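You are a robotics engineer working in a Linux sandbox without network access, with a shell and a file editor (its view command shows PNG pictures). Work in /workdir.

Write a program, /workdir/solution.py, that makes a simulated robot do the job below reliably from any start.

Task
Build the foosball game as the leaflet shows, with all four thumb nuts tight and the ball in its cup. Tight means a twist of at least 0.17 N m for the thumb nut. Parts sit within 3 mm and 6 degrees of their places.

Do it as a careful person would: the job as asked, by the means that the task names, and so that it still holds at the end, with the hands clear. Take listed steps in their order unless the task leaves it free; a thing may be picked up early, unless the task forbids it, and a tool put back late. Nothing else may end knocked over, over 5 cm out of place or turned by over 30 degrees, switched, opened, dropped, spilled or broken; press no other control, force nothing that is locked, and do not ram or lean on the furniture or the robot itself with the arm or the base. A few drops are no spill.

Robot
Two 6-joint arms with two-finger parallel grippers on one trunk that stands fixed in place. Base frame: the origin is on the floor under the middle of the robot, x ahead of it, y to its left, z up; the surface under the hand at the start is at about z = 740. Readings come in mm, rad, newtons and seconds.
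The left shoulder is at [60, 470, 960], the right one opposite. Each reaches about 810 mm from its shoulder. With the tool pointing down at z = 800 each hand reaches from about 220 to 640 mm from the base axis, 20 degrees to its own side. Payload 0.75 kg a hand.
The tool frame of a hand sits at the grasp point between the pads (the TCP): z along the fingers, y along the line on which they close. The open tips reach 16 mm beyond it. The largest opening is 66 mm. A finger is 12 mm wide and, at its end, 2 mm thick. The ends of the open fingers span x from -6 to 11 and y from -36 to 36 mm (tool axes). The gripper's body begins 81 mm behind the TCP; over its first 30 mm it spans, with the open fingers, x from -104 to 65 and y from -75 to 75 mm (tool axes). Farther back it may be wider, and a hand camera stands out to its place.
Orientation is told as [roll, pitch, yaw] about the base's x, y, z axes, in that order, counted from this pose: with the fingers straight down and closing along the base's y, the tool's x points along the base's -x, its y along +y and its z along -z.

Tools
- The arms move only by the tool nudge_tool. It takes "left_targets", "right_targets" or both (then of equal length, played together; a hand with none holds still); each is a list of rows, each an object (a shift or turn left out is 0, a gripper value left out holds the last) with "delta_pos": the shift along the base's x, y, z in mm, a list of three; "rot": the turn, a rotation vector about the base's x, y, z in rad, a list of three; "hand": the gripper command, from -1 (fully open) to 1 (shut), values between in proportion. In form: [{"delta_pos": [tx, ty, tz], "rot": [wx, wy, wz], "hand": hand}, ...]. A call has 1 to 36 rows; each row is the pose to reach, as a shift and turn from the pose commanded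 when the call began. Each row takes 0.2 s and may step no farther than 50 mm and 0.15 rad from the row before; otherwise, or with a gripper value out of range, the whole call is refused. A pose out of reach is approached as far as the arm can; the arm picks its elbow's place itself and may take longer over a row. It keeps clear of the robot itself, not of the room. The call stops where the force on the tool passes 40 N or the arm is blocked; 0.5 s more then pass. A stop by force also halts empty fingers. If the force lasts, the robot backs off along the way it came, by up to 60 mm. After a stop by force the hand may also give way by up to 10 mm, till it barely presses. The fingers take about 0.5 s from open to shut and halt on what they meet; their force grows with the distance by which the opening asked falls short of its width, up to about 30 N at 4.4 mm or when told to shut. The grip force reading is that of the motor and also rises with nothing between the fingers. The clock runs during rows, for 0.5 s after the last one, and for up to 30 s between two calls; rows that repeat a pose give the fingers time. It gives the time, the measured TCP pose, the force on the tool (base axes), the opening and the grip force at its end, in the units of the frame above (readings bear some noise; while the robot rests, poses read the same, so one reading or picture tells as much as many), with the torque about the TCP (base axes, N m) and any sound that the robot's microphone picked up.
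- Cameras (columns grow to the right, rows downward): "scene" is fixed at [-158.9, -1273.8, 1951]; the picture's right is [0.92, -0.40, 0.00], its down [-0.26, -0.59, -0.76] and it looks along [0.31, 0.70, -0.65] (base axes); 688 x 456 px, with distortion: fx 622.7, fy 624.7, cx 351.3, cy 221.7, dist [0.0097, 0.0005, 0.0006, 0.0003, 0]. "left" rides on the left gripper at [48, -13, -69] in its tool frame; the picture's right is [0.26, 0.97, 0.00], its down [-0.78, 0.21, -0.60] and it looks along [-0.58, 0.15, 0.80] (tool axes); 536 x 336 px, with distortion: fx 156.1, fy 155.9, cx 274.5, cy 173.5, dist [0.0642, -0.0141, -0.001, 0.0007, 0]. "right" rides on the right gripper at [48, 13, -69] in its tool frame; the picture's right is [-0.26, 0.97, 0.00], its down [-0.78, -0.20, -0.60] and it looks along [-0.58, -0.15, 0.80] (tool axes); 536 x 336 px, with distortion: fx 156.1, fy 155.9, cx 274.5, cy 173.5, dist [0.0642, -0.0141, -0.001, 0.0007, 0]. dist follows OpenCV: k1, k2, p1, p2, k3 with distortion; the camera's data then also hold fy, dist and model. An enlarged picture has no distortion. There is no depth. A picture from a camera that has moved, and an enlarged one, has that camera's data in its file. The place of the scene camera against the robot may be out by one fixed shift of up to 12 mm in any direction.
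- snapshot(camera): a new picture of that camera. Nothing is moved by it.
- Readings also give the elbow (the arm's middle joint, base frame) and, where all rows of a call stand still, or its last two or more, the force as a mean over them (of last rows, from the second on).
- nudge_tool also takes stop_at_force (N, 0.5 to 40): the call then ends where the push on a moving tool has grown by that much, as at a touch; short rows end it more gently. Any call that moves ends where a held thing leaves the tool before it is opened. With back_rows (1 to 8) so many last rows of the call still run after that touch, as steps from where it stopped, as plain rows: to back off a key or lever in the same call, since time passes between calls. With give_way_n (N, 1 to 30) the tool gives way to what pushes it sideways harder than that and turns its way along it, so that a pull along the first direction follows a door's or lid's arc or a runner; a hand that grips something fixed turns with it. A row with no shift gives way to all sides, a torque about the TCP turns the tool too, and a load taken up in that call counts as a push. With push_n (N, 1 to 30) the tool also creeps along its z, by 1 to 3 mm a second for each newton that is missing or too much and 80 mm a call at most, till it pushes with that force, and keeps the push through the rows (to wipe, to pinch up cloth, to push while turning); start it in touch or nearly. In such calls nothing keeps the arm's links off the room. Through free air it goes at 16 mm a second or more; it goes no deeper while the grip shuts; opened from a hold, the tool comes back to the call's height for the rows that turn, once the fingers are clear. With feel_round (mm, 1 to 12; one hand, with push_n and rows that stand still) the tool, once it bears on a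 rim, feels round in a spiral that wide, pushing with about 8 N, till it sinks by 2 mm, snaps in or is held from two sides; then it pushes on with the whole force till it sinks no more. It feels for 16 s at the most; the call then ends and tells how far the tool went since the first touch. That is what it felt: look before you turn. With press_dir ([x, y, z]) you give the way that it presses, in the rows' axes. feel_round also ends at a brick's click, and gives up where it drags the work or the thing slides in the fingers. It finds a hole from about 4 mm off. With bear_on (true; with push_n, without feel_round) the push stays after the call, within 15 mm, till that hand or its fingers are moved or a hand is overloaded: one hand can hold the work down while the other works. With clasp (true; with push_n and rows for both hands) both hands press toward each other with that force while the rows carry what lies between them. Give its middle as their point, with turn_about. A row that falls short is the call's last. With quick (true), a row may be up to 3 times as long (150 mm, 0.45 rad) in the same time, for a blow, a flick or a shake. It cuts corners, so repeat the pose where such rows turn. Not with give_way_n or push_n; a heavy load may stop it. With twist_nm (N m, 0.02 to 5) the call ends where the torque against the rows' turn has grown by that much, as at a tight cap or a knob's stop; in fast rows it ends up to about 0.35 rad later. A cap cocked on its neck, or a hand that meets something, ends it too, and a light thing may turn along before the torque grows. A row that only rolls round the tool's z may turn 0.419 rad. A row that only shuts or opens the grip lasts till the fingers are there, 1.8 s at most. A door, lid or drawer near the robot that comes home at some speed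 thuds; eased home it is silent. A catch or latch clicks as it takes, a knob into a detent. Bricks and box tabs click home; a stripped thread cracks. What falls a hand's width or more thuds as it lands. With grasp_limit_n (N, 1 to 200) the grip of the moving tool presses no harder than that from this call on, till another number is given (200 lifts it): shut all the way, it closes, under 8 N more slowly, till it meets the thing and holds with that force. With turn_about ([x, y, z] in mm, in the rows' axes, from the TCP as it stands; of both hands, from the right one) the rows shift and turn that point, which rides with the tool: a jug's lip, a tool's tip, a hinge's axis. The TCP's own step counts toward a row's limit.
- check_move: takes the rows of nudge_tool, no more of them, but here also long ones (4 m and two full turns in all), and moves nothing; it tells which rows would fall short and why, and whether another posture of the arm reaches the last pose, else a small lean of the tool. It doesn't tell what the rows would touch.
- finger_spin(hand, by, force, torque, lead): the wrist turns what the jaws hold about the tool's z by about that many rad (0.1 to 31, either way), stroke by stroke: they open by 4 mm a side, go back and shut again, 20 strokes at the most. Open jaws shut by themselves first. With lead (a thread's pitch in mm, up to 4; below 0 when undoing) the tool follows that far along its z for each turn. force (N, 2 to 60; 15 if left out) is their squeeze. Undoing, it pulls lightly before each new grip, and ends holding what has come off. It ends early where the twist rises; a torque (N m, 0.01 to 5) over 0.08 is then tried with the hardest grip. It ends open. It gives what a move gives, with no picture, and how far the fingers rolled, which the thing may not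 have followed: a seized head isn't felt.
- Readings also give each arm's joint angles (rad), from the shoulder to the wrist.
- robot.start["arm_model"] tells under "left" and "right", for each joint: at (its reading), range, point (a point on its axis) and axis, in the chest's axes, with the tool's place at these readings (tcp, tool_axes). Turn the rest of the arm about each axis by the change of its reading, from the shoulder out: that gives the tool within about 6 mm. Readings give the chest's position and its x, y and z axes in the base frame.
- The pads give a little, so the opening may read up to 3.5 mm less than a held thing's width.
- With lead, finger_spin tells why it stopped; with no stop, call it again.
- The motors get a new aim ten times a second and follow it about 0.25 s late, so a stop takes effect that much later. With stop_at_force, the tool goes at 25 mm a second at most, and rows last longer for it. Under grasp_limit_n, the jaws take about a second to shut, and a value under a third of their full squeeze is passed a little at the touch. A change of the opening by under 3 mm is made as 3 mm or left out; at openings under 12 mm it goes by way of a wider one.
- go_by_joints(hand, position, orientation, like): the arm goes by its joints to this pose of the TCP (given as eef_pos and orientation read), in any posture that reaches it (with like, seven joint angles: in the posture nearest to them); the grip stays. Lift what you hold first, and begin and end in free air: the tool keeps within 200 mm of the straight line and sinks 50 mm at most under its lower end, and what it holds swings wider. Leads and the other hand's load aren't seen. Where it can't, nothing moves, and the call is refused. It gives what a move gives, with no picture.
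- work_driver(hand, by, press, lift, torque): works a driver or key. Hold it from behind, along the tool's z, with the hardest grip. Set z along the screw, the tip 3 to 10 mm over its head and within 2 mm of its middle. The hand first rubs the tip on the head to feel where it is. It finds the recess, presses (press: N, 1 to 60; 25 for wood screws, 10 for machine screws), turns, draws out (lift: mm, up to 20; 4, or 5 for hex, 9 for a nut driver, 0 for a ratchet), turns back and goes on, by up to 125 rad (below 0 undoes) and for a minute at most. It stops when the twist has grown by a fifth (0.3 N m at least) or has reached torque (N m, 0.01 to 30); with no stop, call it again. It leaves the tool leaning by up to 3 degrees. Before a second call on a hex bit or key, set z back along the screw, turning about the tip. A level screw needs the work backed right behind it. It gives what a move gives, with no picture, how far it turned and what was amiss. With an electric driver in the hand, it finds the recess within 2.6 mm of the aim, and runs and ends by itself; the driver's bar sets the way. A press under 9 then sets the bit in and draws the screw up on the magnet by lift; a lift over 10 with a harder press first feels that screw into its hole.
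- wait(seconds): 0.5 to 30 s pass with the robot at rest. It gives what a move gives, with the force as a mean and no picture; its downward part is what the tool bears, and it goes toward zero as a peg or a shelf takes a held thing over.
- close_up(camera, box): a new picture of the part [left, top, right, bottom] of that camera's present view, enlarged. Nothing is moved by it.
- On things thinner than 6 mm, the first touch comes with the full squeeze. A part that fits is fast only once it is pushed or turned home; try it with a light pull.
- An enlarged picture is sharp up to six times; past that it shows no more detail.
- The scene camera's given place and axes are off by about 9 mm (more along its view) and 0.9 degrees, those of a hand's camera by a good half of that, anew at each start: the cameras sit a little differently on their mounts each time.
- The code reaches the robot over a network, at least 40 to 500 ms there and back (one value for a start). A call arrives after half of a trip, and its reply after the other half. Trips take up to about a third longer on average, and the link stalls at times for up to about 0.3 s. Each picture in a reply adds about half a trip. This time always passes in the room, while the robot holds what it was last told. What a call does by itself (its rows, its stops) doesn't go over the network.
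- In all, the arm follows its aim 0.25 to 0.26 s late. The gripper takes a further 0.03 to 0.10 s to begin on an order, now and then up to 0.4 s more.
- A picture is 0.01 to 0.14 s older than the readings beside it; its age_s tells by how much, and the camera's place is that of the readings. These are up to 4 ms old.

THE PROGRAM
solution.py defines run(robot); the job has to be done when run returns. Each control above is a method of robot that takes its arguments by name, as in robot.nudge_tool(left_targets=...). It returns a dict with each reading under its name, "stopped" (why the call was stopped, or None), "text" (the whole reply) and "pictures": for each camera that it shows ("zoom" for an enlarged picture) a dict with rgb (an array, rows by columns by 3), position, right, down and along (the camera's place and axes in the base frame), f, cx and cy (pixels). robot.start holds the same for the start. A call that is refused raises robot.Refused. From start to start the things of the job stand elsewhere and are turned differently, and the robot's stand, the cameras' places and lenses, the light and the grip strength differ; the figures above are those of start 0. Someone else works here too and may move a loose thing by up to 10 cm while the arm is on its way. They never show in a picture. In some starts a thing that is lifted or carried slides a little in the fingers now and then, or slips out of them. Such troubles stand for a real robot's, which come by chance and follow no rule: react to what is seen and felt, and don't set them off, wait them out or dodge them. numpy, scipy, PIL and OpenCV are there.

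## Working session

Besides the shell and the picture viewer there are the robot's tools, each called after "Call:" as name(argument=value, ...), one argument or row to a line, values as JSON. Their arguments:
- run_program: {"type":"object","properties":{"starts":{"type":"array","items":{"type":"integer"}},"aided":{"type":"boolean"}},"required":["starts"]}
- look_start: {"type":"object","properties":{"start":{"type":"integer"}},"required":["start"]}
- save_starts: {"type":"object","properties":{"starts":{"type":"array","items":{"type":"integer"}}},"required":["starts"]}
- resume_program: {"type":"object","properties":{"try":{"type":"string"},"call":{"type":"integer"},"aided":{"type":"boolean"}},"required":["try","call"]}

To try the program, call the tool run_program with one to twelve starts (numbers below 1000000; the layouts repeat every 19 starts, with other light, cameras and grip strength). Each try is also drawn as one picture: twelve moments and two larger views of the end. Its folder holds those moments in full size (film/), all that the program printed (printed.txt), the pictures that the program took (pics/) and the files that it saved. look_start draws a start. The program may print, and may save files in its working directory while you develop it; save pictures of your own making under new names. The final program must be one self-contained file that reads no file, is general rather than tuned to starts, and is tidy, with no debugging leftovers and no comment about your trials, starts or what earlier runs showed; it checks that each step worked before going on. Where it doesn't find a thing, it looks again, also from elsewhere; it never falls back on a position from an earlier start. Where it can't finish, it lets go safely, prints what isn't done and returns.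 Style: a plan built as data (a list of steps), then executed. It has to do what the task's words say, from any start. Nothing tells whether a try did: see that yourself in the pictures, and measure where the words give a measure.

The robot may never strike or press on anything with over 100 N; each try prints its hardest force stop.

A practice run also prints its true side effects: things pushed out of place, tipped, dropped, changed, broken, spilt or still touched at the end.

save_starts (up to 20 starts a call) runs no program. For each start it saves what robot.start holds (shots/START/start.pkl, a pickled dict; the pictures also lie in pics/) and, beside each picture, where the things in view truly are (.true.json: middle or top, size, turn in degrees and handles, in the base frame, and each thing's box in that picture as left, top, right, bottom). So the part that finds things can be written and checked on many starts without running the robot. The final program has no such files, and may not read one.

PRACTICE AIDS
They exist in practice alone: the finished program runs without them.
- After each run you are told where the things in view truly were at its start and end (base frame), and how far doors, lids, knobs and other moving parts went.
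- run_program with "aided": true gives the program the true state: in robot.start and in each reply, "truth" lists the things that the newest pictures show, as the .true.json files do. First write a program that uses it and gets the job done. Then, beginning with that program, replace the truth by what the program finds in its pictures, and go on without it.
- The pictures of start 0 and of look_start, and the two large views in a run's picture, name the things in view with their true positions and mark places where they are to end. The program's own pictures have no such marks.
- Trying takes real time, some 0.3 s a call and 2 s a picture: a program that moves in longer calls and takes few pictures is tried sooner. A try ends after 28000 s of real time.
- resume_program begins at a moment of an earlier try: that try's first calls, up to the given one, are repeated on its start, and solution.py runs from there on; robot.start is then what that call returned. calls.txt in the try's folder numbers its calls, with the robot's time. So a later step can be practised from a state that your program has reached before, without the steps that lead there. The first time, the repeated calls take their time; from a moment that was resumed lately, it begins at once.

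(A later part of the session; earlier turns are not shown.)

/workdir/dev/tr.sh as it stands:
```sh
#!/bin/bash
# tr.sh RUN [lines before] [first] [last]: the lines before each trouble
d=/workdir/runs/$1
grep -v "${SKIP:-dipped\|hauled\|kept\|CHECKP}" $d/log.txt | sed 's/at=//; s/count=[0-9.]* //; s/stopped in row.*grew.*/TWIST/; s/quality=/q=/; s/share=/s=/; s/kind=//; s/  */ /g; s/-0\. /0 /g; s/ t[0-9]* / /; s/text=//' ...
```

```bash
cd /workdir; grep -h ' text said\|followed' runs/056_*/log.txt | cut -d' ' -f3- | cut -c1-170 | sed 's/[0-9.]\+/N/g' | sort | uniq -c | sort -rn | head; for k in 51 53 57; do echo "=== $k"; SKIP='dipped\|hauled\|kept\|CHECKP\|cabinet s\|goal s' W=120 dev/tr.sh 056_start$k 11 1 1; done; echo == 54;  SKIP='hauled\|kept\|CHECKP\|cabinet s' W=120 dev/tr.sh 056_start54 12 2 2
```

```text
      5 text said=right hand out of reach, approached as far as the arm can: row N (row N: the arm would meet the robot's body; short by N mm and N rad)
      1 text said=heard: thud
      1 followed stray=[-N  N -N  N  N  N]
      1 followed stray=[ N  N -N  -N  N  N ]
      1 followed stray=[ N  N   -N  N  N  N]
=== 51
c208 seen height=-1.07 offset=[0.31 0.83 0. ]
c209 dip aim=[ 0.45 -0.51 0. ] tried=[1.03 0.08 0. ] height=5.90
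c210 peck height=-2.20 offset=[1.46 0.68 0. ]
c212 seen height=-2.22 offset=[1.13 0.95 0. ]
c217 dip aim=[-0.05 -0.46 0. ] tried=[ 1.22 0.97 0 ] height=5.02
c218 dip aim=[-0.05 -0.46 0. ] tried=[-1.67 0.41 0.01] height=1.03
c219 dip aim=[-0.05 -0.46 0. ] tried=[-0.93 -0.1 0. ] height=2.58
c220 dip aim=[-0.05 -0.46 0. ] tried=[-0.58 -0.46 0.01] height=2.20
c221 peck height=-3.59 offset=[ 0.32 -0.21 0. ]
c223 seen height=-2.20 offset=[-0.24 2.48 0.01]
c234 seated miss=[[-0.8, -1.1, 3.4], [-1.0, -0.4, 0.6]]
c234 trouble the goal is not in its seat
--
=== 53
c199 dip aim=[0. 0. 0.] tried=[-2.19 0.7 0 ] height=1.02
c200 peck height=-2.66 offset=[-3.04 1.61 0. ]
c202 seen height=-4.01 offset=[-3.38 -1.12 0.01]
c207 dip aim=[0. 0. 0.] tried=[3.55 1.17 0. ] height=3.01
c208 dip aim=[0. 0. 0.] tried=[-1.92 1.44 0. ] height=3.80
c209 dip aim=[0. 0. 0.] tried=[-1.7 0.99 0. ] height=1.49
c210 dip aim=[0. 0. 0.] tried=[-1.39 0.47 0. ] height=1.72
c211 dip aim=[0. 0. 0.] tried=[-0.73 0.59 0. ] height=2.01
c212 peck height=-3.81 offset=[-1.4 0.48 0. ]
c214 seen height=-3.11 offset=[-1.91 -1.07 0 ]
c225 seated miss=[[-4.1, 0.5, 4.3], [-4.3, 0.1, 0.0]]
c225 trouble the goal is not in its seat
--
=== 57
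c192 close in miss=[-0.85 0.25 0.06]
c194 shut opening=31.70 miss=[ 0.16 -0.34 0.03 -0.09 1.19 -0.36]
c205 dip aim=[0. 0. 0.] tried=[0.22 0.48 0. ] height=2.70
c206 peck height=-3.81 offset=[-0.44 0.85 0. ]
c208 seen height=-4.35 offset=[-1.01 0.81 0. ]
c213 dip aim=[0. 0. 0.] tried=[-2.37 0.47 0 ] height=3.82
c214 dip aim=[0. 0. 0.] tried=[ 2.16 1.08 0 ] height=5.04
c215 dip aim=[0. 0. 0.] tried=[-0.46 0.64 0. ] height=1.17
c216 peck height=-4.94 offset=[-2.41 0.79 0. ]
c218 seen height=-3.83 offset=[-2.22 1.8 0 ]
c228 seated miss=[[-3.5, 0.1, 4.0], [-3.8, 0.1, -0.6]]
c228 trouble the goal is not in its seat
--
== 54
c285 seen height=0.38 offset=[ 0.2 -0.03 0. ]
c286 dipped miss=[-0.09 0.24 0.17 -0.78 -0.76 -2.18] joints=[-0.04 -0.05 0.52 0.13 -0.19 -0.26] side=[1, 1, 1, 1, -1, -1
c286 dip aim=[-0.37 0.44 0. ] tried=[ 0.48 -0.61 0. ] height=0.31
c287 peck height=0.17 offset=[ 0.32 -0.38 0. ]
c289 #97 goal s=0.73 weakest=0.68 (430.0,9.5,820.2|-90 t0)
c289 seen height=0.37 offset=[ 0.22 -0.27 0. ]
c290 dipped miss=[ 0.18 -0.1 -0.06 0.22 -1.19 1.18] joints=[-0.11 -0.64 1.03 0.06 -0.56 -0.18] side=[1, 1, 1, 1, -1, -1]
c290 dip aim=[ 0.62 0.72 0 ] tried=[ 1.66 1.04 0 ] height=3.73
c291 peck height=-2.25 offset=[ 0.86 2.76 -0.01]
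c293 #99 goal s=0.70 weakest=0.65 (432.8,9.0,818.0|-90 t1)
c293 seen height=-2.01 offset=[ 0.6 2.63 -0.01]
c296 dipped miss=[ 1.35 -1.12 -0.63 2.74 5.38 24.12] joints=[ 0.14 -1.43 -1.75 -0.02 1.23 1.07] side=[1, 1, 1, 1, -1, -1
c297 trouble the right hand is held up
--
```

```bash
cd /workdir; ls; wc -l src/*; ls runs | tail -15
```

```text
dev
pics
runs
shots
solution.py
src
start0
   133 src/a_geometry.py
   172 src/b_solids.py
   115 src/c_parts.py
   146 src/d_kinds.py
   247 src/e_vision.py
   278 src/f_finding.py
    68 src/g_kinematics.py
   291 src/h_arm.py
   106 src/i_calibration.py
   212 src/j_table.py
   182 src/k_legs.py
   176 src/l_station.py
   284 src/m_scout.py
   475 src/n_hands.py
   201 src/o_builder.py
  3086 total
055_start0
056_start45
056_start50
056_start51
056_start52
056_start53
056_start54
056_start55
056_start56
056_start57
056_start58
056_start61
056_start63
m12.pkl
m2.pkl
```

```bash
cd /workdir; cat src/d_kinds.py; cat src/n_hands.py
```

```text
class Kind:
    """What is known of one sort of thing.

    key: the colour that gives it away. rests: the directions in it that may point up.
    twins: in how many turns about z it is the same. grips: point, closing line, width, cost.
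    gates: on its way down to its place, at which height which points must be how well aimed.
    marks: points of which the camera should see one while the thing is held.
    rolls: by how much it may be turned about x when it is put in its place.
    tips: further directions that may point up when it leans on something.
    leans: from which angles it falls back to its first rest.
    guises: turns about its middle, after which its outline may look much the same.
    play: how far off along x, y and z it may seem when it is in its place.
    square: it is large and stands level on the table, about square to the robot.
    sure: how well a find from afar has to match to be believed; shadows mimic what is small and black.
    """

    def __init__(self, name, shape, key, count=1, rests=(EZ,), twins=1, grips=(), gates=(), marks=(),
                 rolls=(0,), tips=(), leans=(12, 24), guises=(), play=2.3, square=False, sure=0.57):
        self.name, self.shape, self.key, self.count, self.square = name, shape, MATERIAL[key], count, square
        self.rests, self.twins, self.play, self.sure, self.large = unit(rests), spins(twins), play, sure, shape.reach > 100
        self.grips, self.gates, self.marks, self.tips, self.leans = grips, gates, marks, tips, leans
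        self.skin = np.vstack([shape.corners, shape.edges[::4, :3]])
        self.bulk = grid(*(np.linspace(a, b, int((b - a) / 20) + 2) for a, b in zip(shape.low, shape.high)))
        self.rolls = np.array([pose(rotation=turn(EX * roll * DEG)) for roll in rolls])
        self.guises = [pose(shape.middle, rotation) @ pose(-shape.middle) for rotation in guises]

    def resting(self, up):
        """Its pose on a level at height 0 with this direction up."""
        rotation = swing(up, EZ)
        return pose(-EZ * (self.shape.corners @ rotation[2]).min(), rotation)

    def settled(self, place):
        """The number of the rest to which it falls when it is let go at this pose, and its pose then."""
        nearness = (place @ self.twins)[:, 2, :3] @ self.rests.T + 0.2 * (np.arange(len(self.rests)) == 0)
        twin, rest = np.unravel_index(nearness.argmax(), nearness.shape)
        rotation = (place @ self.twins[twin])[:3, :3]
        return int(rest), pose(place[:3, 3], swing(rotation @ self.rests[rest], EZ) @ rotation)

    def sway(self, place):
        """The doubt about the pose of a thing that rolls freely about its x."""
        return spread((10 * (len(self.rolls) > 1), 0, 0), 0, place)


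class Thing:
    """One thing on the table, at the pose where it was last seen."""

    def __init__(self, kind, place):
        self.kind, self.pose = kind, place

    @property
    def body(self):
        return self.kind.shape, self.pose

    @property
    def middle(self):
        return apply(self.pose, self.kind.shape.middle)

    def corners(self, margin=0.0):
        return apply(self.pose, block(self.kind.shape.low - margin, self.kind.shape.high + margin))


def rod_kind(colour, role):
    men = (0,) if role == "keeper" else (-34, 34)
    places = (-40, -30, -20, 22) if role == "keeper" else (-14, -5, 5, 14)
    grips = [(EX * x, turn(EX * roll * DEG) @ EY, 7, 0.015 * abs(x + 20)) for x in places for roll in range(0, 180, 15)]
    return Kind(f"{colour} {role} rod", rod_shape(colour, men), colour, rests=(EZ, EY, -EY), grips=grips,
                gates=[(11.3, [(s * 79, 0, 0, 1, 3.0) for s in SIDES] + [(0, 0, 1, 0, 1.5)])],
                rolls=(-30, -15, 0) + ((8,) if role == "keeper" else (15, 30)), play=(5, 4, 4))


def bar_kind(colour):
    grips = [((x, 0, 7), EY, 16, 0.02 * abs(x)) for x in range(-24, 25, 12)] + [((x, 0, 8.6), EY, 16, 0.6) for x in (-18, 0, 18)]
    grips += [((0, 0, 12), EZ, 24.5, 1.0)] + [((s * 47, 0, 5.4), EZ, 10.8, 1.2) for s in SIDES]
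    return Kind(f"{colour} score bar", bar_shape(colour), colour, rests=(EZ, EY), twins=2, grips=grips, leans=(34, 40),
                gates=[(9.0, [(s * 43, 0, 1, 1, 1.5) for s in SIDES])])


GOAL = Kind("goal", goal_shape(), "white", 2, (EZ, EY, EX), tips=[unit((s, 0, 0.9)) for s in SIDES], sure=0.7,
            grips=[((x, 0, 44), EY, 54, 0.02 * abs(x)) for x in (-8, 0, 5, 9)]
            + [((0, y, 46), EX, 32, 0.5 + 0.02 * abs(y)) for y in (-12, 0, 12)],
            gates=[(57.0, [(-11, -27, 0, 1, 0.8), (-16, 27, 0, 1, 0.8)]),
                   (8.6, [(16, s * 27, 1, 0, 0.9) for s in SIDES] + [(16, 0, 0, 1, 0.7)])])
RODS = {(colour, role): rod_kind(colour, role) for colour in ("red", "blue") for role in ("keeper", "forward")}
RAIL = Kind("rail", rail_shape(), "rail", 2, (EZ, EY), 2, leans=(40, 46), guises=[turn(EX * s * 22 * DEG) for s in SIDES],
            grips=[((x, 0, 7), EY, 18, 0.6 * abs(x / 26) ** 3) for x in range(-39, 40, 13)]
            + [((x, 0, 6), EZ, 12, 0.6 * abs(x / 26) ** 3) for x in (-26, 0, 26)],
            marks=[(s * STUD[0], 0, RAIL_HEIGHT) for s in SIDES],
            gates=[(21.0, [(s * STUD[0], 0, 1, 1, 1.2) for s in SIDES])])
NUT = Kind("thumb nut", nut_shape(), "black", 4, (EZ, (0.74, 0, 0.67), EX, -EZ), 24, sure=0.68,
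           grips=[(EZ * 10.4, EY, 24, 0.0), (EZ * 7.5, EY, 24, 2.5), (EZ * 8, EZ, 16, 3.0)],
           guises=[spin[:3, :3] @ turn(EX * tilt * DEG) for tilt, count in ((28, 6), (58, 8), (152, 4), (180, 1)) for spin in spins(count)],
           gates=[(3.0, [(0, 0, 1, 1, 0.85)] + [(5 * s, 5 * t, 0, 0, 2) for s in SIDES for t in SIDES])])
BARS = {colour: bar_kind(colour) for colour in ("red", "blue")}
BALL = Kind("ball", Shape([sphere("yellow", (0, 0, 0), BALL_RADIUS)]), "yellow", twins=24, play=5.0,
            grips=[((0, 0, 0), EY, 18, 0.0), ((0, 0, 2.3), EY, 18, 2.0)])
FRAME = Kind("cabinet", CABINET, "pitch")
LEAFLET = Kind("leaflet", leaflet_shape(), "white", square=True)
TRAY = Kind("tray", tray_shape(), "board", square=True)
RACK = Kind("rack", rack_shape(), "board", square=True)
PARTS = [RAIL, *BARS.values(), *RODS.values(), GOAL, NUT, BALL]
PIN = Kind("pin", Shape([cylinder("steel", EZ * -9, EZ * 0, 2.8), cylinder("wood", EZ * -20, EZ * -9, 30)]), "steel", twins=24,
           grips=[(EZ * z, EY, 5.5, 0.0) for z in (0.3, -1.5)])
PINS = np.array([(s * x, t * y, z) for x, y, z in ((*STUD, STUD_TOP), (141, 43, PIN_TOP)) for s in SIDES for t in SIDES])


# ---------------------------------------------------------------- the plan

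class Step:
    """Puts a thing in its seat, given in the cabinet's frame. Steps of one stage may go in any order.

    The thing is let go `above` its seat; a screwed thing is then turned down and tightened.
    """

    def __init__(self, stage, title, kind, seat, above=0.0, screwed=False):
        self.stage, self.title, self.kind, self.above, self.screwed = stage, title, kind, above, screwed
        self.seat = flat_pose(*seat[:3], seat[3] * DEG)
        self.release = shifted(self.seat, EZ * above)


PLAN = [
    Step(1, "goal at the red end", GOAL, (-151.8, 0, POCKET_FLOOR, 180)),
    Step(1, "goal at the blue end", GOAL, (151.8, 0, POCKET_FLOOR, 0)),
    Step(2, "red keeper rod", RODS["red", "keeper"], (-105, 0, ROD_LEVEL, 90)),
    Step(2, "red forward rod", RODS["red", "forward"], (35, 0, ROD_LEVEL, 90)),
    Step(3, "blue keeper rod", RODS["blue", "keeper"], (105, 0, ROD_LEVEL, -90)),
    Step(3, "blue forward rod", RODS["blue", "forward"], (-35, 0, ROD_LEVEL, -90)),
    Step(4, "rail on the cup's side", RAIL, (0, -STUD[1], WALL_TOP, 0)),
    Step(4, "rail on the plain side", RAIL, (0, STUD[1], WALL_TOP, 0)),
    Step(5, "nut at the red end, cup's side", NUT, (-STUD[0], -STUD[1], RAIL_TOP, 0), above=6.0, screwed=True),
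    Step(5, "nut at the blue end, cup's side", NUT, (STUD[0], -STUD[1], RAIL_TOP, 0), above=6.0, screwed=True),
    Step(5, "nut at the red end, plain side", NUT, (-STUD[0], STUD[1], RAIL_TOP, 0), above=6.0, screwed=True),
    Step(5, "nut at the blue end, plain side", NUT, (STUD[0], STUD[1], RAIL_TOP, 0), above=6.0, screwed=True),
    Step(6, "red score bar", BARS["red"], (-141, 0, WALL_TOP, 90)),
    Step(6, "blue score bar", BARS["blue"], (141, 0, WALL_TOP, 90)),
    Step(7, "ball in its cup", BALL, (0, -98.3, 67.0, 0), above=7.0),
]
SLIDING = [step for step in PLAN if step.kind in RODS.values()]


@functools.lru_cache(maxsize=None)
def built(steps):
    """The cabinet with the things of these steps in their seats, as one kind of thing."""
    solids = [solid.placed(step.seat) for step in steps for solid in step.kind.shape.solids]
    return Kind("cabinet", Shape(CABINET.solids + solids, CABINET.lines), "pitch")


# ---------------------------------------------------------------- taking, seating and screwing

HOVER = 45.0
STROKE, TIGHT, PRYING, NUT_FLATS = 2.8, 0.29, 0.235, 21.3


class Load:
    """A thing in a hand; `hold` is its pose in the tool's frame."""

    def __init__(self, arm, thing, width):
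        self.arm, self.thing, self.width = arm, thing, width
        self.hold, self.opening = inverse(arm.tool) @ thing.pose, OPEN

    @property
    def held(self):
        return bool(-4.5 < self.arm.opening - self.width < 2.5 and self.arm.opening > 1.5)

    def ends(self, poses, costs, relief):
        """The best of these poses for the thing as it sits in the fingers."""
        return Ends(self.arm, Grasps([inverse(self.hold)], [self.width], [0]), poses, costs, relief, steepest=STEEPEST_RIGHTING)

    def feasible(self, place, grasp, relief):
        """A pose that was planned for this grasp, or as like it as the hand can make it now that the thing sits otherwise."""
        corners, askew = self.thing.kind.shape.corners, place @ grasp @ self.hold
        poses = np.array([pose(place[:3, 3], between(place, askew, share)[:3, :3]) for share in (0, 0.3, 0.6, 1)])
        poses[:, 2, 3] += apply(place, corners)[:, 2].min() - carried(poses, corners)[..., 2].min(1)
        ends = self.ends(poses, 4.0 * np.arange(len(poses)), relief)
        return ends.pose[0] if ends.possible[0] else poses[-1]


class Belief:
    """How far a held thing may truly be from where it seems to be: shifts along its x and y, and a turn."""

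    def __init__(self):
        self.errors = np.random.default_rng(0).standard_t(4, (2500, 3)) * (0.5, 0.5, 0.25 * DEG)
        self.weights = np.ones(len(self.errors))

    def chances(self, offsets, points):
        gaps = misses(offsets[:, None] + self.errors, points)
        return np.prod([0.5 - 0.5 * np.tanh((gap - point[4]) / 0.4) for gap, point in zip(gaps, points)], axis=0)

    def best(self, points):
        offsets = np.vstack([np.zeros(3), -self.errors[:300]])
        return offsets[np.argmax(self.chances(offsets, points) @ self.weights - 2 * np.abs(offsets) @ (1, 1, 100))]

    def rule_out(self, offsets, points):
        self.weights *= np.prod(1 - 0.65 * self.chances(np.array(offsets), points), axis=0)
        self.weights /= self.weights.mean()


def round_about(point, size):
    """The corners of a flat box round a point."""
    return point + block((-size, -size, -0.3 * size), (size, size, 0.3 * size))


def offset_of(place):
    return np.r_[place[:2, 3], math.atan2(place[1, 0], place[0, 0])]


def misses(offsets, points):
    """By how much the points of a gate are off, in the directions that count, at these offsets."""
    x, y, yaw = np.moveaxis(offsets, -1, 0)
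    return [np.hypot(along * (x - yaw * py), across * (y + yaw * px)) for px, py, along, across, _ in points]


def height_of(place, points):
    """How high the highest point of a gate is."""
    return apply(place, [(x, y, 0) for x, y, *_ in points])[:, 2].max()


class Hands(Scout):
    """The things that the hands can do."""

    def __init__(self, robot):
        super().__init__(robot)
        self.load = None

    def close_looks(self, arm, ahead, sizes):
        """A near view of what lies `ahead` of the fingers, and a wider one."""
        return [arm.look(round_about(apply(arm.tool, EZ * ahead), size)) for size in sizes]

    def close_in(self, arm, tool, opening, slack):
        """Slides the open fingers to a pose along their length and shuts them."""
        way = tool[:3, 2]
        arm.grip(opening)
        arm.glide(shifted(tool, -way * 22), 12)
        for _ in range(3):
            arm.dip(shifted(tool, -way * 15), way)
            miss = apply(inverse(tool), apply(arm.tool, PAD)) - PAD + EZ * 15
            record("close in", None, miss=miss)
            if abs(miss[1]) < slack and abs(miss[0]) < 1.5:
                break
        arm.sink(15 - miss[2], way, 4)
        arm.grip(0)

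    def let_go(self, arm, opening):
        arm.relax()
        arm.grip(opening)
        self.load = None
        arm.glide(arm.within_reach(arm.tool @ pose(-EZ * 32)), 8)

    # Taking.

    def hover(self, leg):
        """Looks at a thing from two places just before the grasp; tells whether it lies as the leg was planned for."""
        arm, thing, tool, relief = leg.arm, leg.thing, leg.tool, self.table.relief()
        before = roomiest(arm, [tool @ pose(-EZ * (HOVER + more)) for more in (0, 15, 30, 45)], relief)
        self.go(arm, beside(arm, before, 32, relief), opening=OPEN)
        views = [arm.look(round_about(apply(tool, EZ * 10), 50))]
        self.go(arm, before)
        views += [arm.look(round_about(apply(tool, EZ * 10), size)) for size in (45, 160)[:1 + (thing.kind.shape.reach > 40)]]
        doubt = arm.doubt(thing.pose[:3, 3]) + loose_doubt(thing.kind, thing.pose, 5, 2.5, views[1].eye)
        if not self.refit(views, thing, doubt, 0.27):
            raise Trouble(f"the {thing.kind.name} is not as it was")
        return turns_from(thing.pose, leg.start) < 8 * DEG and norm((thing.pose - leg.start)[:3, 3]) < 7

    def take(self, leg):
        arm, thing = leg.arm, leg.thing
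        self.close_in(arm, leg.tool, leg.openings[0], (leg.openings[0] - leg.width) / 6)
        thing.pose = thing.pose @ leg.taking
        self.load = Load(arm, thing, leg.width)
        record("shut", None, opening=arm.opening, miss=difference(arm.tool, thing.pose @ leg.grasp))
        if not self.load.held:
            raise Trouble(f"the fingers did not get the {thing.kind.name}")
        self.lift()
        self.sight_load(self.close_looks(arm, 12, (35, 160)), 3.0)

    def lift(self):
        """Lifts the held thing a little, and draws it out from under a rod or rail."""
        arm, thing, table = self.load.arm, self.load.thing, self.table
        bulk = apply(arm.tool, np.vstack([opened(arm.opening), apply(self.load.hold, thing.kind.skin)])) + EZ * 10
        if thing.kind.shape.reach < 70 and Relief([other.body for other in table.seated.values()]).gap(bulk, 2) < 0:
            shifts = np.array([spin[:3, 0] * distance for distance in range(6, 66, 6) for spin in spins(12)])
            for shift in shifts[table.relief(thing).gap(bulk + shifts[:, None], 4) > 0][:1]:
< truncated lines 283-338 >
...oad.ends(poses, np.where(turns <= freedom, costs + turns, np.inf), table.relief(load.thing))
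            if not ends.possible[0]:
                raise Trouble(f"the {kind.name} can't be seated as it is held")
            end, target = ends.pose[0], inverse(table.cabinet.pose) @ ends.pose[0]
            over = shifted(end, EZ * (top + rise)) @ inverse(load.hold)
            if rise > 10:
                self.go(arm, arm.within_reach(over), load)
            else:
                above = shifted(over, EZ * max(arm.tool[2, 3] - over[2, 3], 0))
                arm.follow(arm.line(arm.tool, above, 6) + arm.line(above, over, 6))
            cabinet = self.sight_both(2.0)
        seat, roll, belief = levelled(target), inverse(levelled(target)) @ target, Belief()
        if step.screwed:
            seat = shifted(seat, self.sight_error(cabinet, shifted(target, -EZ * step.above)))
            arm.glide(shifted(cabinet @ seat, EZ * (top + 10)) @ inverse(load.hold), 8)
            cabinet = self.sight_both()
        for level, points in kind.gates or [(0.0, [(0, 0, 1, 1, 1.5)])]:
            cabinet = self.pass_gate(cabinet, seat, roll, level, points, belief)
        self.lower(cabinet @ seat, -2.0 if kind.gates else 0.0)
        self.let_go(arm, ends.opening[0])

    def sight_error(self, cabinet, seat):
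        """How far off the held nut appears, along the line of sight: it is set on the rail beside its seat to tell."""
        load = self.load
        arm = load.arm
        tool = max((cabinet @ shifted(seat, EX * 30 * side) @ inverse(load.hold) for side in SIDES), key=arm.room)
        arm.glide(shifted(tool, EZ * 19), 8)
        arm.dip(shifted(tool, EZ * 3))
        arm.sink(arm.tool[2, 3] - tool[2, 3] + 5)
        local = inverse(self.sight_both()) @ arm.tool
        sight = local[:3, :3] @ (arm.mount[:3, 3] - apply(load.hold, NUT.shape.high * EZ))
        height = (local @ load.hold)[2, 3] - seat[2, 3]
        record("sounded", None, height=height)
        arm.glide(shifted(tool, EZ * 19), 8)
        return sight / sight[2] * np.clip(height, -2.5, 2.5)

    def lower(self, seat, height):
        """Sinks the held thing toward a height over its seat, as long as it follows."""
        arm = self.load.arm
        while True:
            left = (inverse(seat) @ arm.tool @ self.load.hold)[2, 3] - height
            if left < 0.3:
                return
            before = arm.tool[2, 3]
            arm.sink(min(left, 12), step=3)
            if left <= 12 or before - arm.tool[2, 3] < 6:
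                return

    def pass_gate(self, cabinet, seat, roll, level, points, belief):
        """Tries the likeliest aims in turn until the held thing sinks below a gate's level."""
        load = self.load
        arm = load.arm

        def now():
            return inverse(cabinet @ seat) @ arm.tool @ load.hold

        self.lower(cabinet @ seat, level + 10)
        for _ in range(28):
            aim = belief.best(points)
            for _ in range(5):
                arm.dip(cabinet @ seat @ flat_pose(*aim[:2], level + 2.5, aim[2]) @ roll @ inverse(load.hold))
                tried = offset_of(now())
                record("dip", None, aim=aim, tried=tried, height=now()[2, 3] - level)
                chance, best = belief.chances(np.array([tried, aim]), points) @ belief.weights
                if chance > 0.55 * best:
                    break
            if max(misses(tried - aim, points)) > 3.5:
                break
            if not level:
                return cabinet
            arm.sink(now()[2, 3] - level + 4.5)
            record("peck", None, height=now()[2, 3] - level, offset=offset_of(now()))
            cabinet = self.sight_both()
            record("seen", None, height=height_of(now(), points) - level, offset=offset_of(now()))
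            depth, seen = level - height_of(now(), points), offset_of(now())
            if depth > 1.6 and max(misses(seen, points)) < (1.1 * depth if load.thing.kind is NUT else 5):
                return cabinet
            belief.rule_out([(tried + seen) / 2, seen], points)
        raise Trouble(f"the {load.thing.kind.name} would not go in")

    def is_seated(self, step, thing, arm=None):
        """Looks from two sides whether a thing sits where it should; first from where `arm` let it go."""
        table, kind = self.table, thing.kind
        seat = table.cabinet.pose @ (step.release if step.screwed else step.seat)
        thing.pose = min(seat @ kind.twins, key=lambda twin: turns_from(twin, thing.pose))
        local = inverse(table.cabinet.pose) @ thing.pose
        ends = np.outer((-1, 1), EX * min(kind.shape.high[0], 80))
        slants = [thing.pose[:3, :3] @ (x, y, -1) for y in (-0.8, 0.8, -0.5, 0.5) for x in (0, -0.4, 0.4)]
        sightings = []
        for _ in range(2):
            if arm and not sightings:
                arm.grip(OPEN)
                views = self.close_looks(arm, 45, (45, 160))
            else:
                arm = self.face(apply(thing.pose, ends + kind.shape.high * EZ), 190, directions=slants, blockers=table.bodies(thing))
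                if not arm:
                    break
                views = [arm.look(thing.corners(25)), arm.look(table.cabinet.corners())]
            sightings.append((views, self.sight_cabinet(arm, views)))
            slants.sort(key=lambda slant: unit(slant) @ unit(thing.middle - views[0].eye))
        views = [view for sighting in sightings for view in self.anchored(*sighting)]
        thing.pose = wanted = table.cabinet.pose @ local
        shows = self.refit(views, thing, spread(2, 2.5) + kind.sway(wanted))
        miss = (apply(thing.pose, ends) - apply(wanted, ends)) @ wanted[:3, :3]
        miss[:, 2] -= np.clip(miss[:, 2], -step.above * step.screwed, 0)
        record("seated", None, miss=miss.round(1).tolist())
        if not shows or (np.abs(miss) > kind.play).any():
            return False
        table.loose.remove(thing)
        table.seated[step] = thing
        return True

    # Screwing.

    def grip_nut(self, arm, step, nut):
        """Centres the open fingers round a nut on its stud and shuts them; tells its height over its seat."""
        views = self.close_looks(arm, arm.tool[2, 3] - nut.pose[2, 3] - 8, (30, 120))
        cabinet = self.sight_cabinet(arm, views)
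        nut.pose = cabinet @ shifted(step.seat, EZ * (nut.pose[2, 3] - TABLE - RAIL_TOP))
        shows = self.refit(views, nut, spread(0.5, (0.7, 0.7, 1.2)))
        x, y, height = apply(inverse(cabinet @ step.seat), nut.pose[:3, 3])
        if not shows or math.hypot(x, y) > 2.5:
            self.table.loose.append(self.table.seated.pop(step))
            raise Trouble("the nut is not on its stud")
        tool = pose(nut.pose[:3, 3] + EZ * NUT_GRIP, swing(arm.tool[:3, 2], -EZ) @ arm.tool[:3, :3])
        nut.pose = self.table.cabinet.pose @ shifted(step.seat, EZ * height)
        if arm.tool[2, 3] > tool[2, 3] + 10:
            arm.glide(shifted(tool, EZ * 8), 8, opening=38)
        for _ in range(3):
            if norm(arm.tool[:2, 3] - tool[:2, 3]) < 0.8 and abs(arm.tool[2, 3] - tool[2, 3]) < 1.2:
                break
            arm.dip(tool)
        arm.grip(0)
        record("nut", None, height=height, miss=difference(arm.tool, tool), opening=arm.opening)
        if not 18 < arm.opening < 26:
            raise Trouble("the fingers did not get the nut")
        return height

    def tighten(self, step):
        """Turns a nut down stroke by stroke, and then slowly until it takes the twist that counts as tight."""
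        nut, bound = self.table.seated[step], False
        over = pose(nut.pose[:3, 3] + EZ * (NUT_GRIP + 24), DOWN)
        arm = max(self.arms, key=lambda a: min(a.link.longest - norm(a.link.wrist(over) - a.link.shoulder), 25) - 5 * (a in self.parked))
        over = over @ flat_pose(0, 0, 0, wrap(-STROKE - arm.reading_for(over)[5]))
        self.go(arm, arm.within_reach(over), opening=OPEN)
        for _ in range(18):
            height = self.grip_nut(arm, step, nut)
            careful = bound or height < 1.7
            tight = careful and self.wring(arm)
            if not careful:
                bound = bool(arm.roll(STROKE - arm.read[5], 0.4, 0.9, twist_nm=0.14)["stopped"])
                record("stroke", None, stopped=bound, angle=arm.read[5], moment=arm.reply[f"{arm.side}_moment"])
            arm.relax()
            arm.grip(38)
            if tight or bound:
                arm.glide(arm.within_reach(pose(nut.pose[:3, 3] + EZ * (NUT_GRIP + 24), arm.tool[:3, :3])), 8)
            else:
                arm.sink(-5, step=5)
            if tight and height < 2.2:
                nut.pose = self.table.cabinet.pose @ step.seat
                return
            arm.roll(-STROKE - arm.read[5], 0.4)
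        raise Trouble("the nut does not get tight")

    def wring(self, arm):
        """Turns a gripped nut step by step, in smaller ones while it binds; tells whether it got tight.

        With a weak grip the nut's corners pry the fingers open before the full twist shows.
        """
        twists, narrowest = [0.0, 0.0], arm.opening
        while arm.read[5] < STROKE - 0.15 and len(twists) < 60 and arm.opening > NUT_FLATS - 0.7:
            angle = min(0.1 if max(twists[-6:]) > 0.15 else 0.35, STROKE - arm.read[5])
            twists.append(arm.roll(angle, 0.4)[f"{arm.side}_moment"][2])
            narrowest = min(narrowest, arm.opening)
            record("wring", None, twist=twists[-1], opening=arm.opening)
            if sorted(twists[-4:])[-2] > (PRYING if arm.opening > narrowest + 0.55 else TIGHT) or twists[-1] > 1.6 * TIGHT:
                return True
        return False

    # Centring.

    def sight_creep(self, step):
        """How far a seated rod has slid from the middle."""
        table, rod = self.table, self.table.seated[step]
        arm = self.face(rod.corners(), 240)
        if not arm:
            raise Trouble(f"no camera can be turned on the {step.title}")
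        views = [arm.look(rod.corners(20)), arm.look(table.cabinet.corners())]
        views = self.anchored(views, self.sight_cabinet(arm, views))
        rod.pose = seat = table.cabinet.pose @ step.seat
        if not self.refit(views, rod, spread(0.2, (5.5, 0.4, 0.4), seat)):
            raise Trouble(f"the {step.title} does not show in its slots")
        record("creep", None, creep=apply(inverse(seat), rod.pose[:3, 3]))
        return apply(inverse(seat), rod.pose[:3, 3])[0]

    def slide(self, step, distance):
        """Takes hold of a seated rod and slides it along its slots."""
        table, rod = self.table, self.table.seated[step]
        picks = {arm: Ends(arm, grasps_of(rod.kind), rod.pose[None], 0.0, table.relief(rod), margin=8.0) for arm in self.arms}
        leg = min((Leg(arm, rod, pick, pick, True) for arm, pick in picks.items()), key=lambda leg: leg.cost)
        if not np.isfinite(leg.cost):
            raise Trouble(f"no hand reaches the {step.title}")
        arm, places = leg.arm, []
        self.hover(leg)
        self.close_in(arm, leg.tool, leg.openings[0], 1.0)
        for _ in range(12):
            seat = self.sight_cabinet(arm, self.close_looks(arm, 16, (160,))) @ step.seat
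            places.append(apply(inverse(seat) @ arm.tool, PAD)[0])
            left = distance - (places[-1] - places[0])
            record("slid", None, left=left)
            if abs(left) < 0.8:
                break
            arm.sink(np.clip(0.7 * left, -2.5, 2.5), seat[:3, 0], 3)
        self.let_go(arm, leg.openings[0])

    def centre(self, step):
        """Slides a rod back to the middle if it has crept along its slots."""
        for _ in range(3):
            creep = self.sight_creep(step)
            if abs(creep) < 1.7:
                return
            self.slide(step, -creep)
        if abs(self.sight_creep(step)) > 2.2:
            raise Trouble(f"the {step.title} can't be brought to the middle")

    # Towing.

    def grip_pin(self, pin, shift):
        """Takes hold of a stud or pin so that the hand can draw it by this shift."""
        table, choices = self.table, []
        top = table.cabinet.pose @ pose(PINS[pin])
        for arm in self.arms:
            _, tools, costs = Ends(arm, grasps_of(PIN), top @ PIN.twins, 0.0, table.relief()).all
            room = arm.room(pose(shift) @ tools)
            costs = costs + np.maximum(0, 1.5 - room / 12) + 0.3 * (arm in self.parked) + 0.4 * carried(tools, PAD[None])[:, 0, 2]
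            choices += [(cost, arm, tool) for cost, tool in zip(costs, tools)]
        cost, arm, tool = min(choices, key=lambda choice: choice[0], default=(np.inf, None, None))
        if not np.isfinite(cost):
            raise Trouble("no hand can take hold of the cabinet")
        local = inverse(table.cabinet.pose) @ tool
        self.go(arm, arm.within_reach(tool @ pose(-EZ * HOVER)), opening=30)
        cabinet = self.sight_cabinet(arm, self.close_looks(arm, HOVER + 16, (45, 160)), 5)
        self.close_in(arm, cabinet @ local, 17, 2.0)
        for _ in range(3):
            if arm.opening > 8:
                arm.grip(17)
                arm.dip(shifted(arm.tool, EZ * 2.5))
                arm.grip(0)
        record("pin", None, opening=arm.opening)
        if not 2.5 < arm.opening < 8:
            raise Trouble("the fingers did not get the pin")
        return arm

    def station(self, firm, later):
        """Draws the cabinet, pull by pull, to where the firm needs are met, and the later ones as far as can be."""
        table, arm, held, series = self.table, None, None, []
        for made in range(45):
            series = plan_tow(table, self.arms, firm, later, made, held, series)
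            if not series:
                break
            pin, heading, steps = series.pop(0)
            series = [[pin, heading, steps - 2]] * (steps > 2) + series
            way = turn(EZ * heading * DEG) @ EX * TOW_STEP
            shift = way * min(steps, 2)
            if pin != held or arm.room(shifted(arm.tool, shift)) < 0:
                if arm:
                    self.let_go(arm, 17)
                arm, held = self.grip_pin(pin, way * steps), pin
                level = arm.tool
            before = arm.tool[:3, 3]
            arm.haul(arm.within_reach(pose(np.r_[before[:2], level[2, 3]] + shift, level[:3, :3])))
            gone = arm.tool[:3, 3] - before
            centre, yaw = towed(*station_of(table.cabinet.pose), flat(PINS[pin]), flat(gone))
            table.move_cabinet(flat_pose(centre[0].real, centre[0].imag, TABLE, yaw[0]))
            record("pull", None, pin=pin, shift=shift, gone=gone, opening=arm.opening, to=table.cabinet.pose)
            with contextlib.suppress(Trouble):
                if arm.opening > 2.5:
                    self.sight_cabinet(arm, self.close_looks(arm, 30, (200,)), 6)
                    continue
            self.let_go(arm, 17)
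            self.locate_cabinet()
            arm = held = None
        if arm:
            self.let_go(arm, 17)
```

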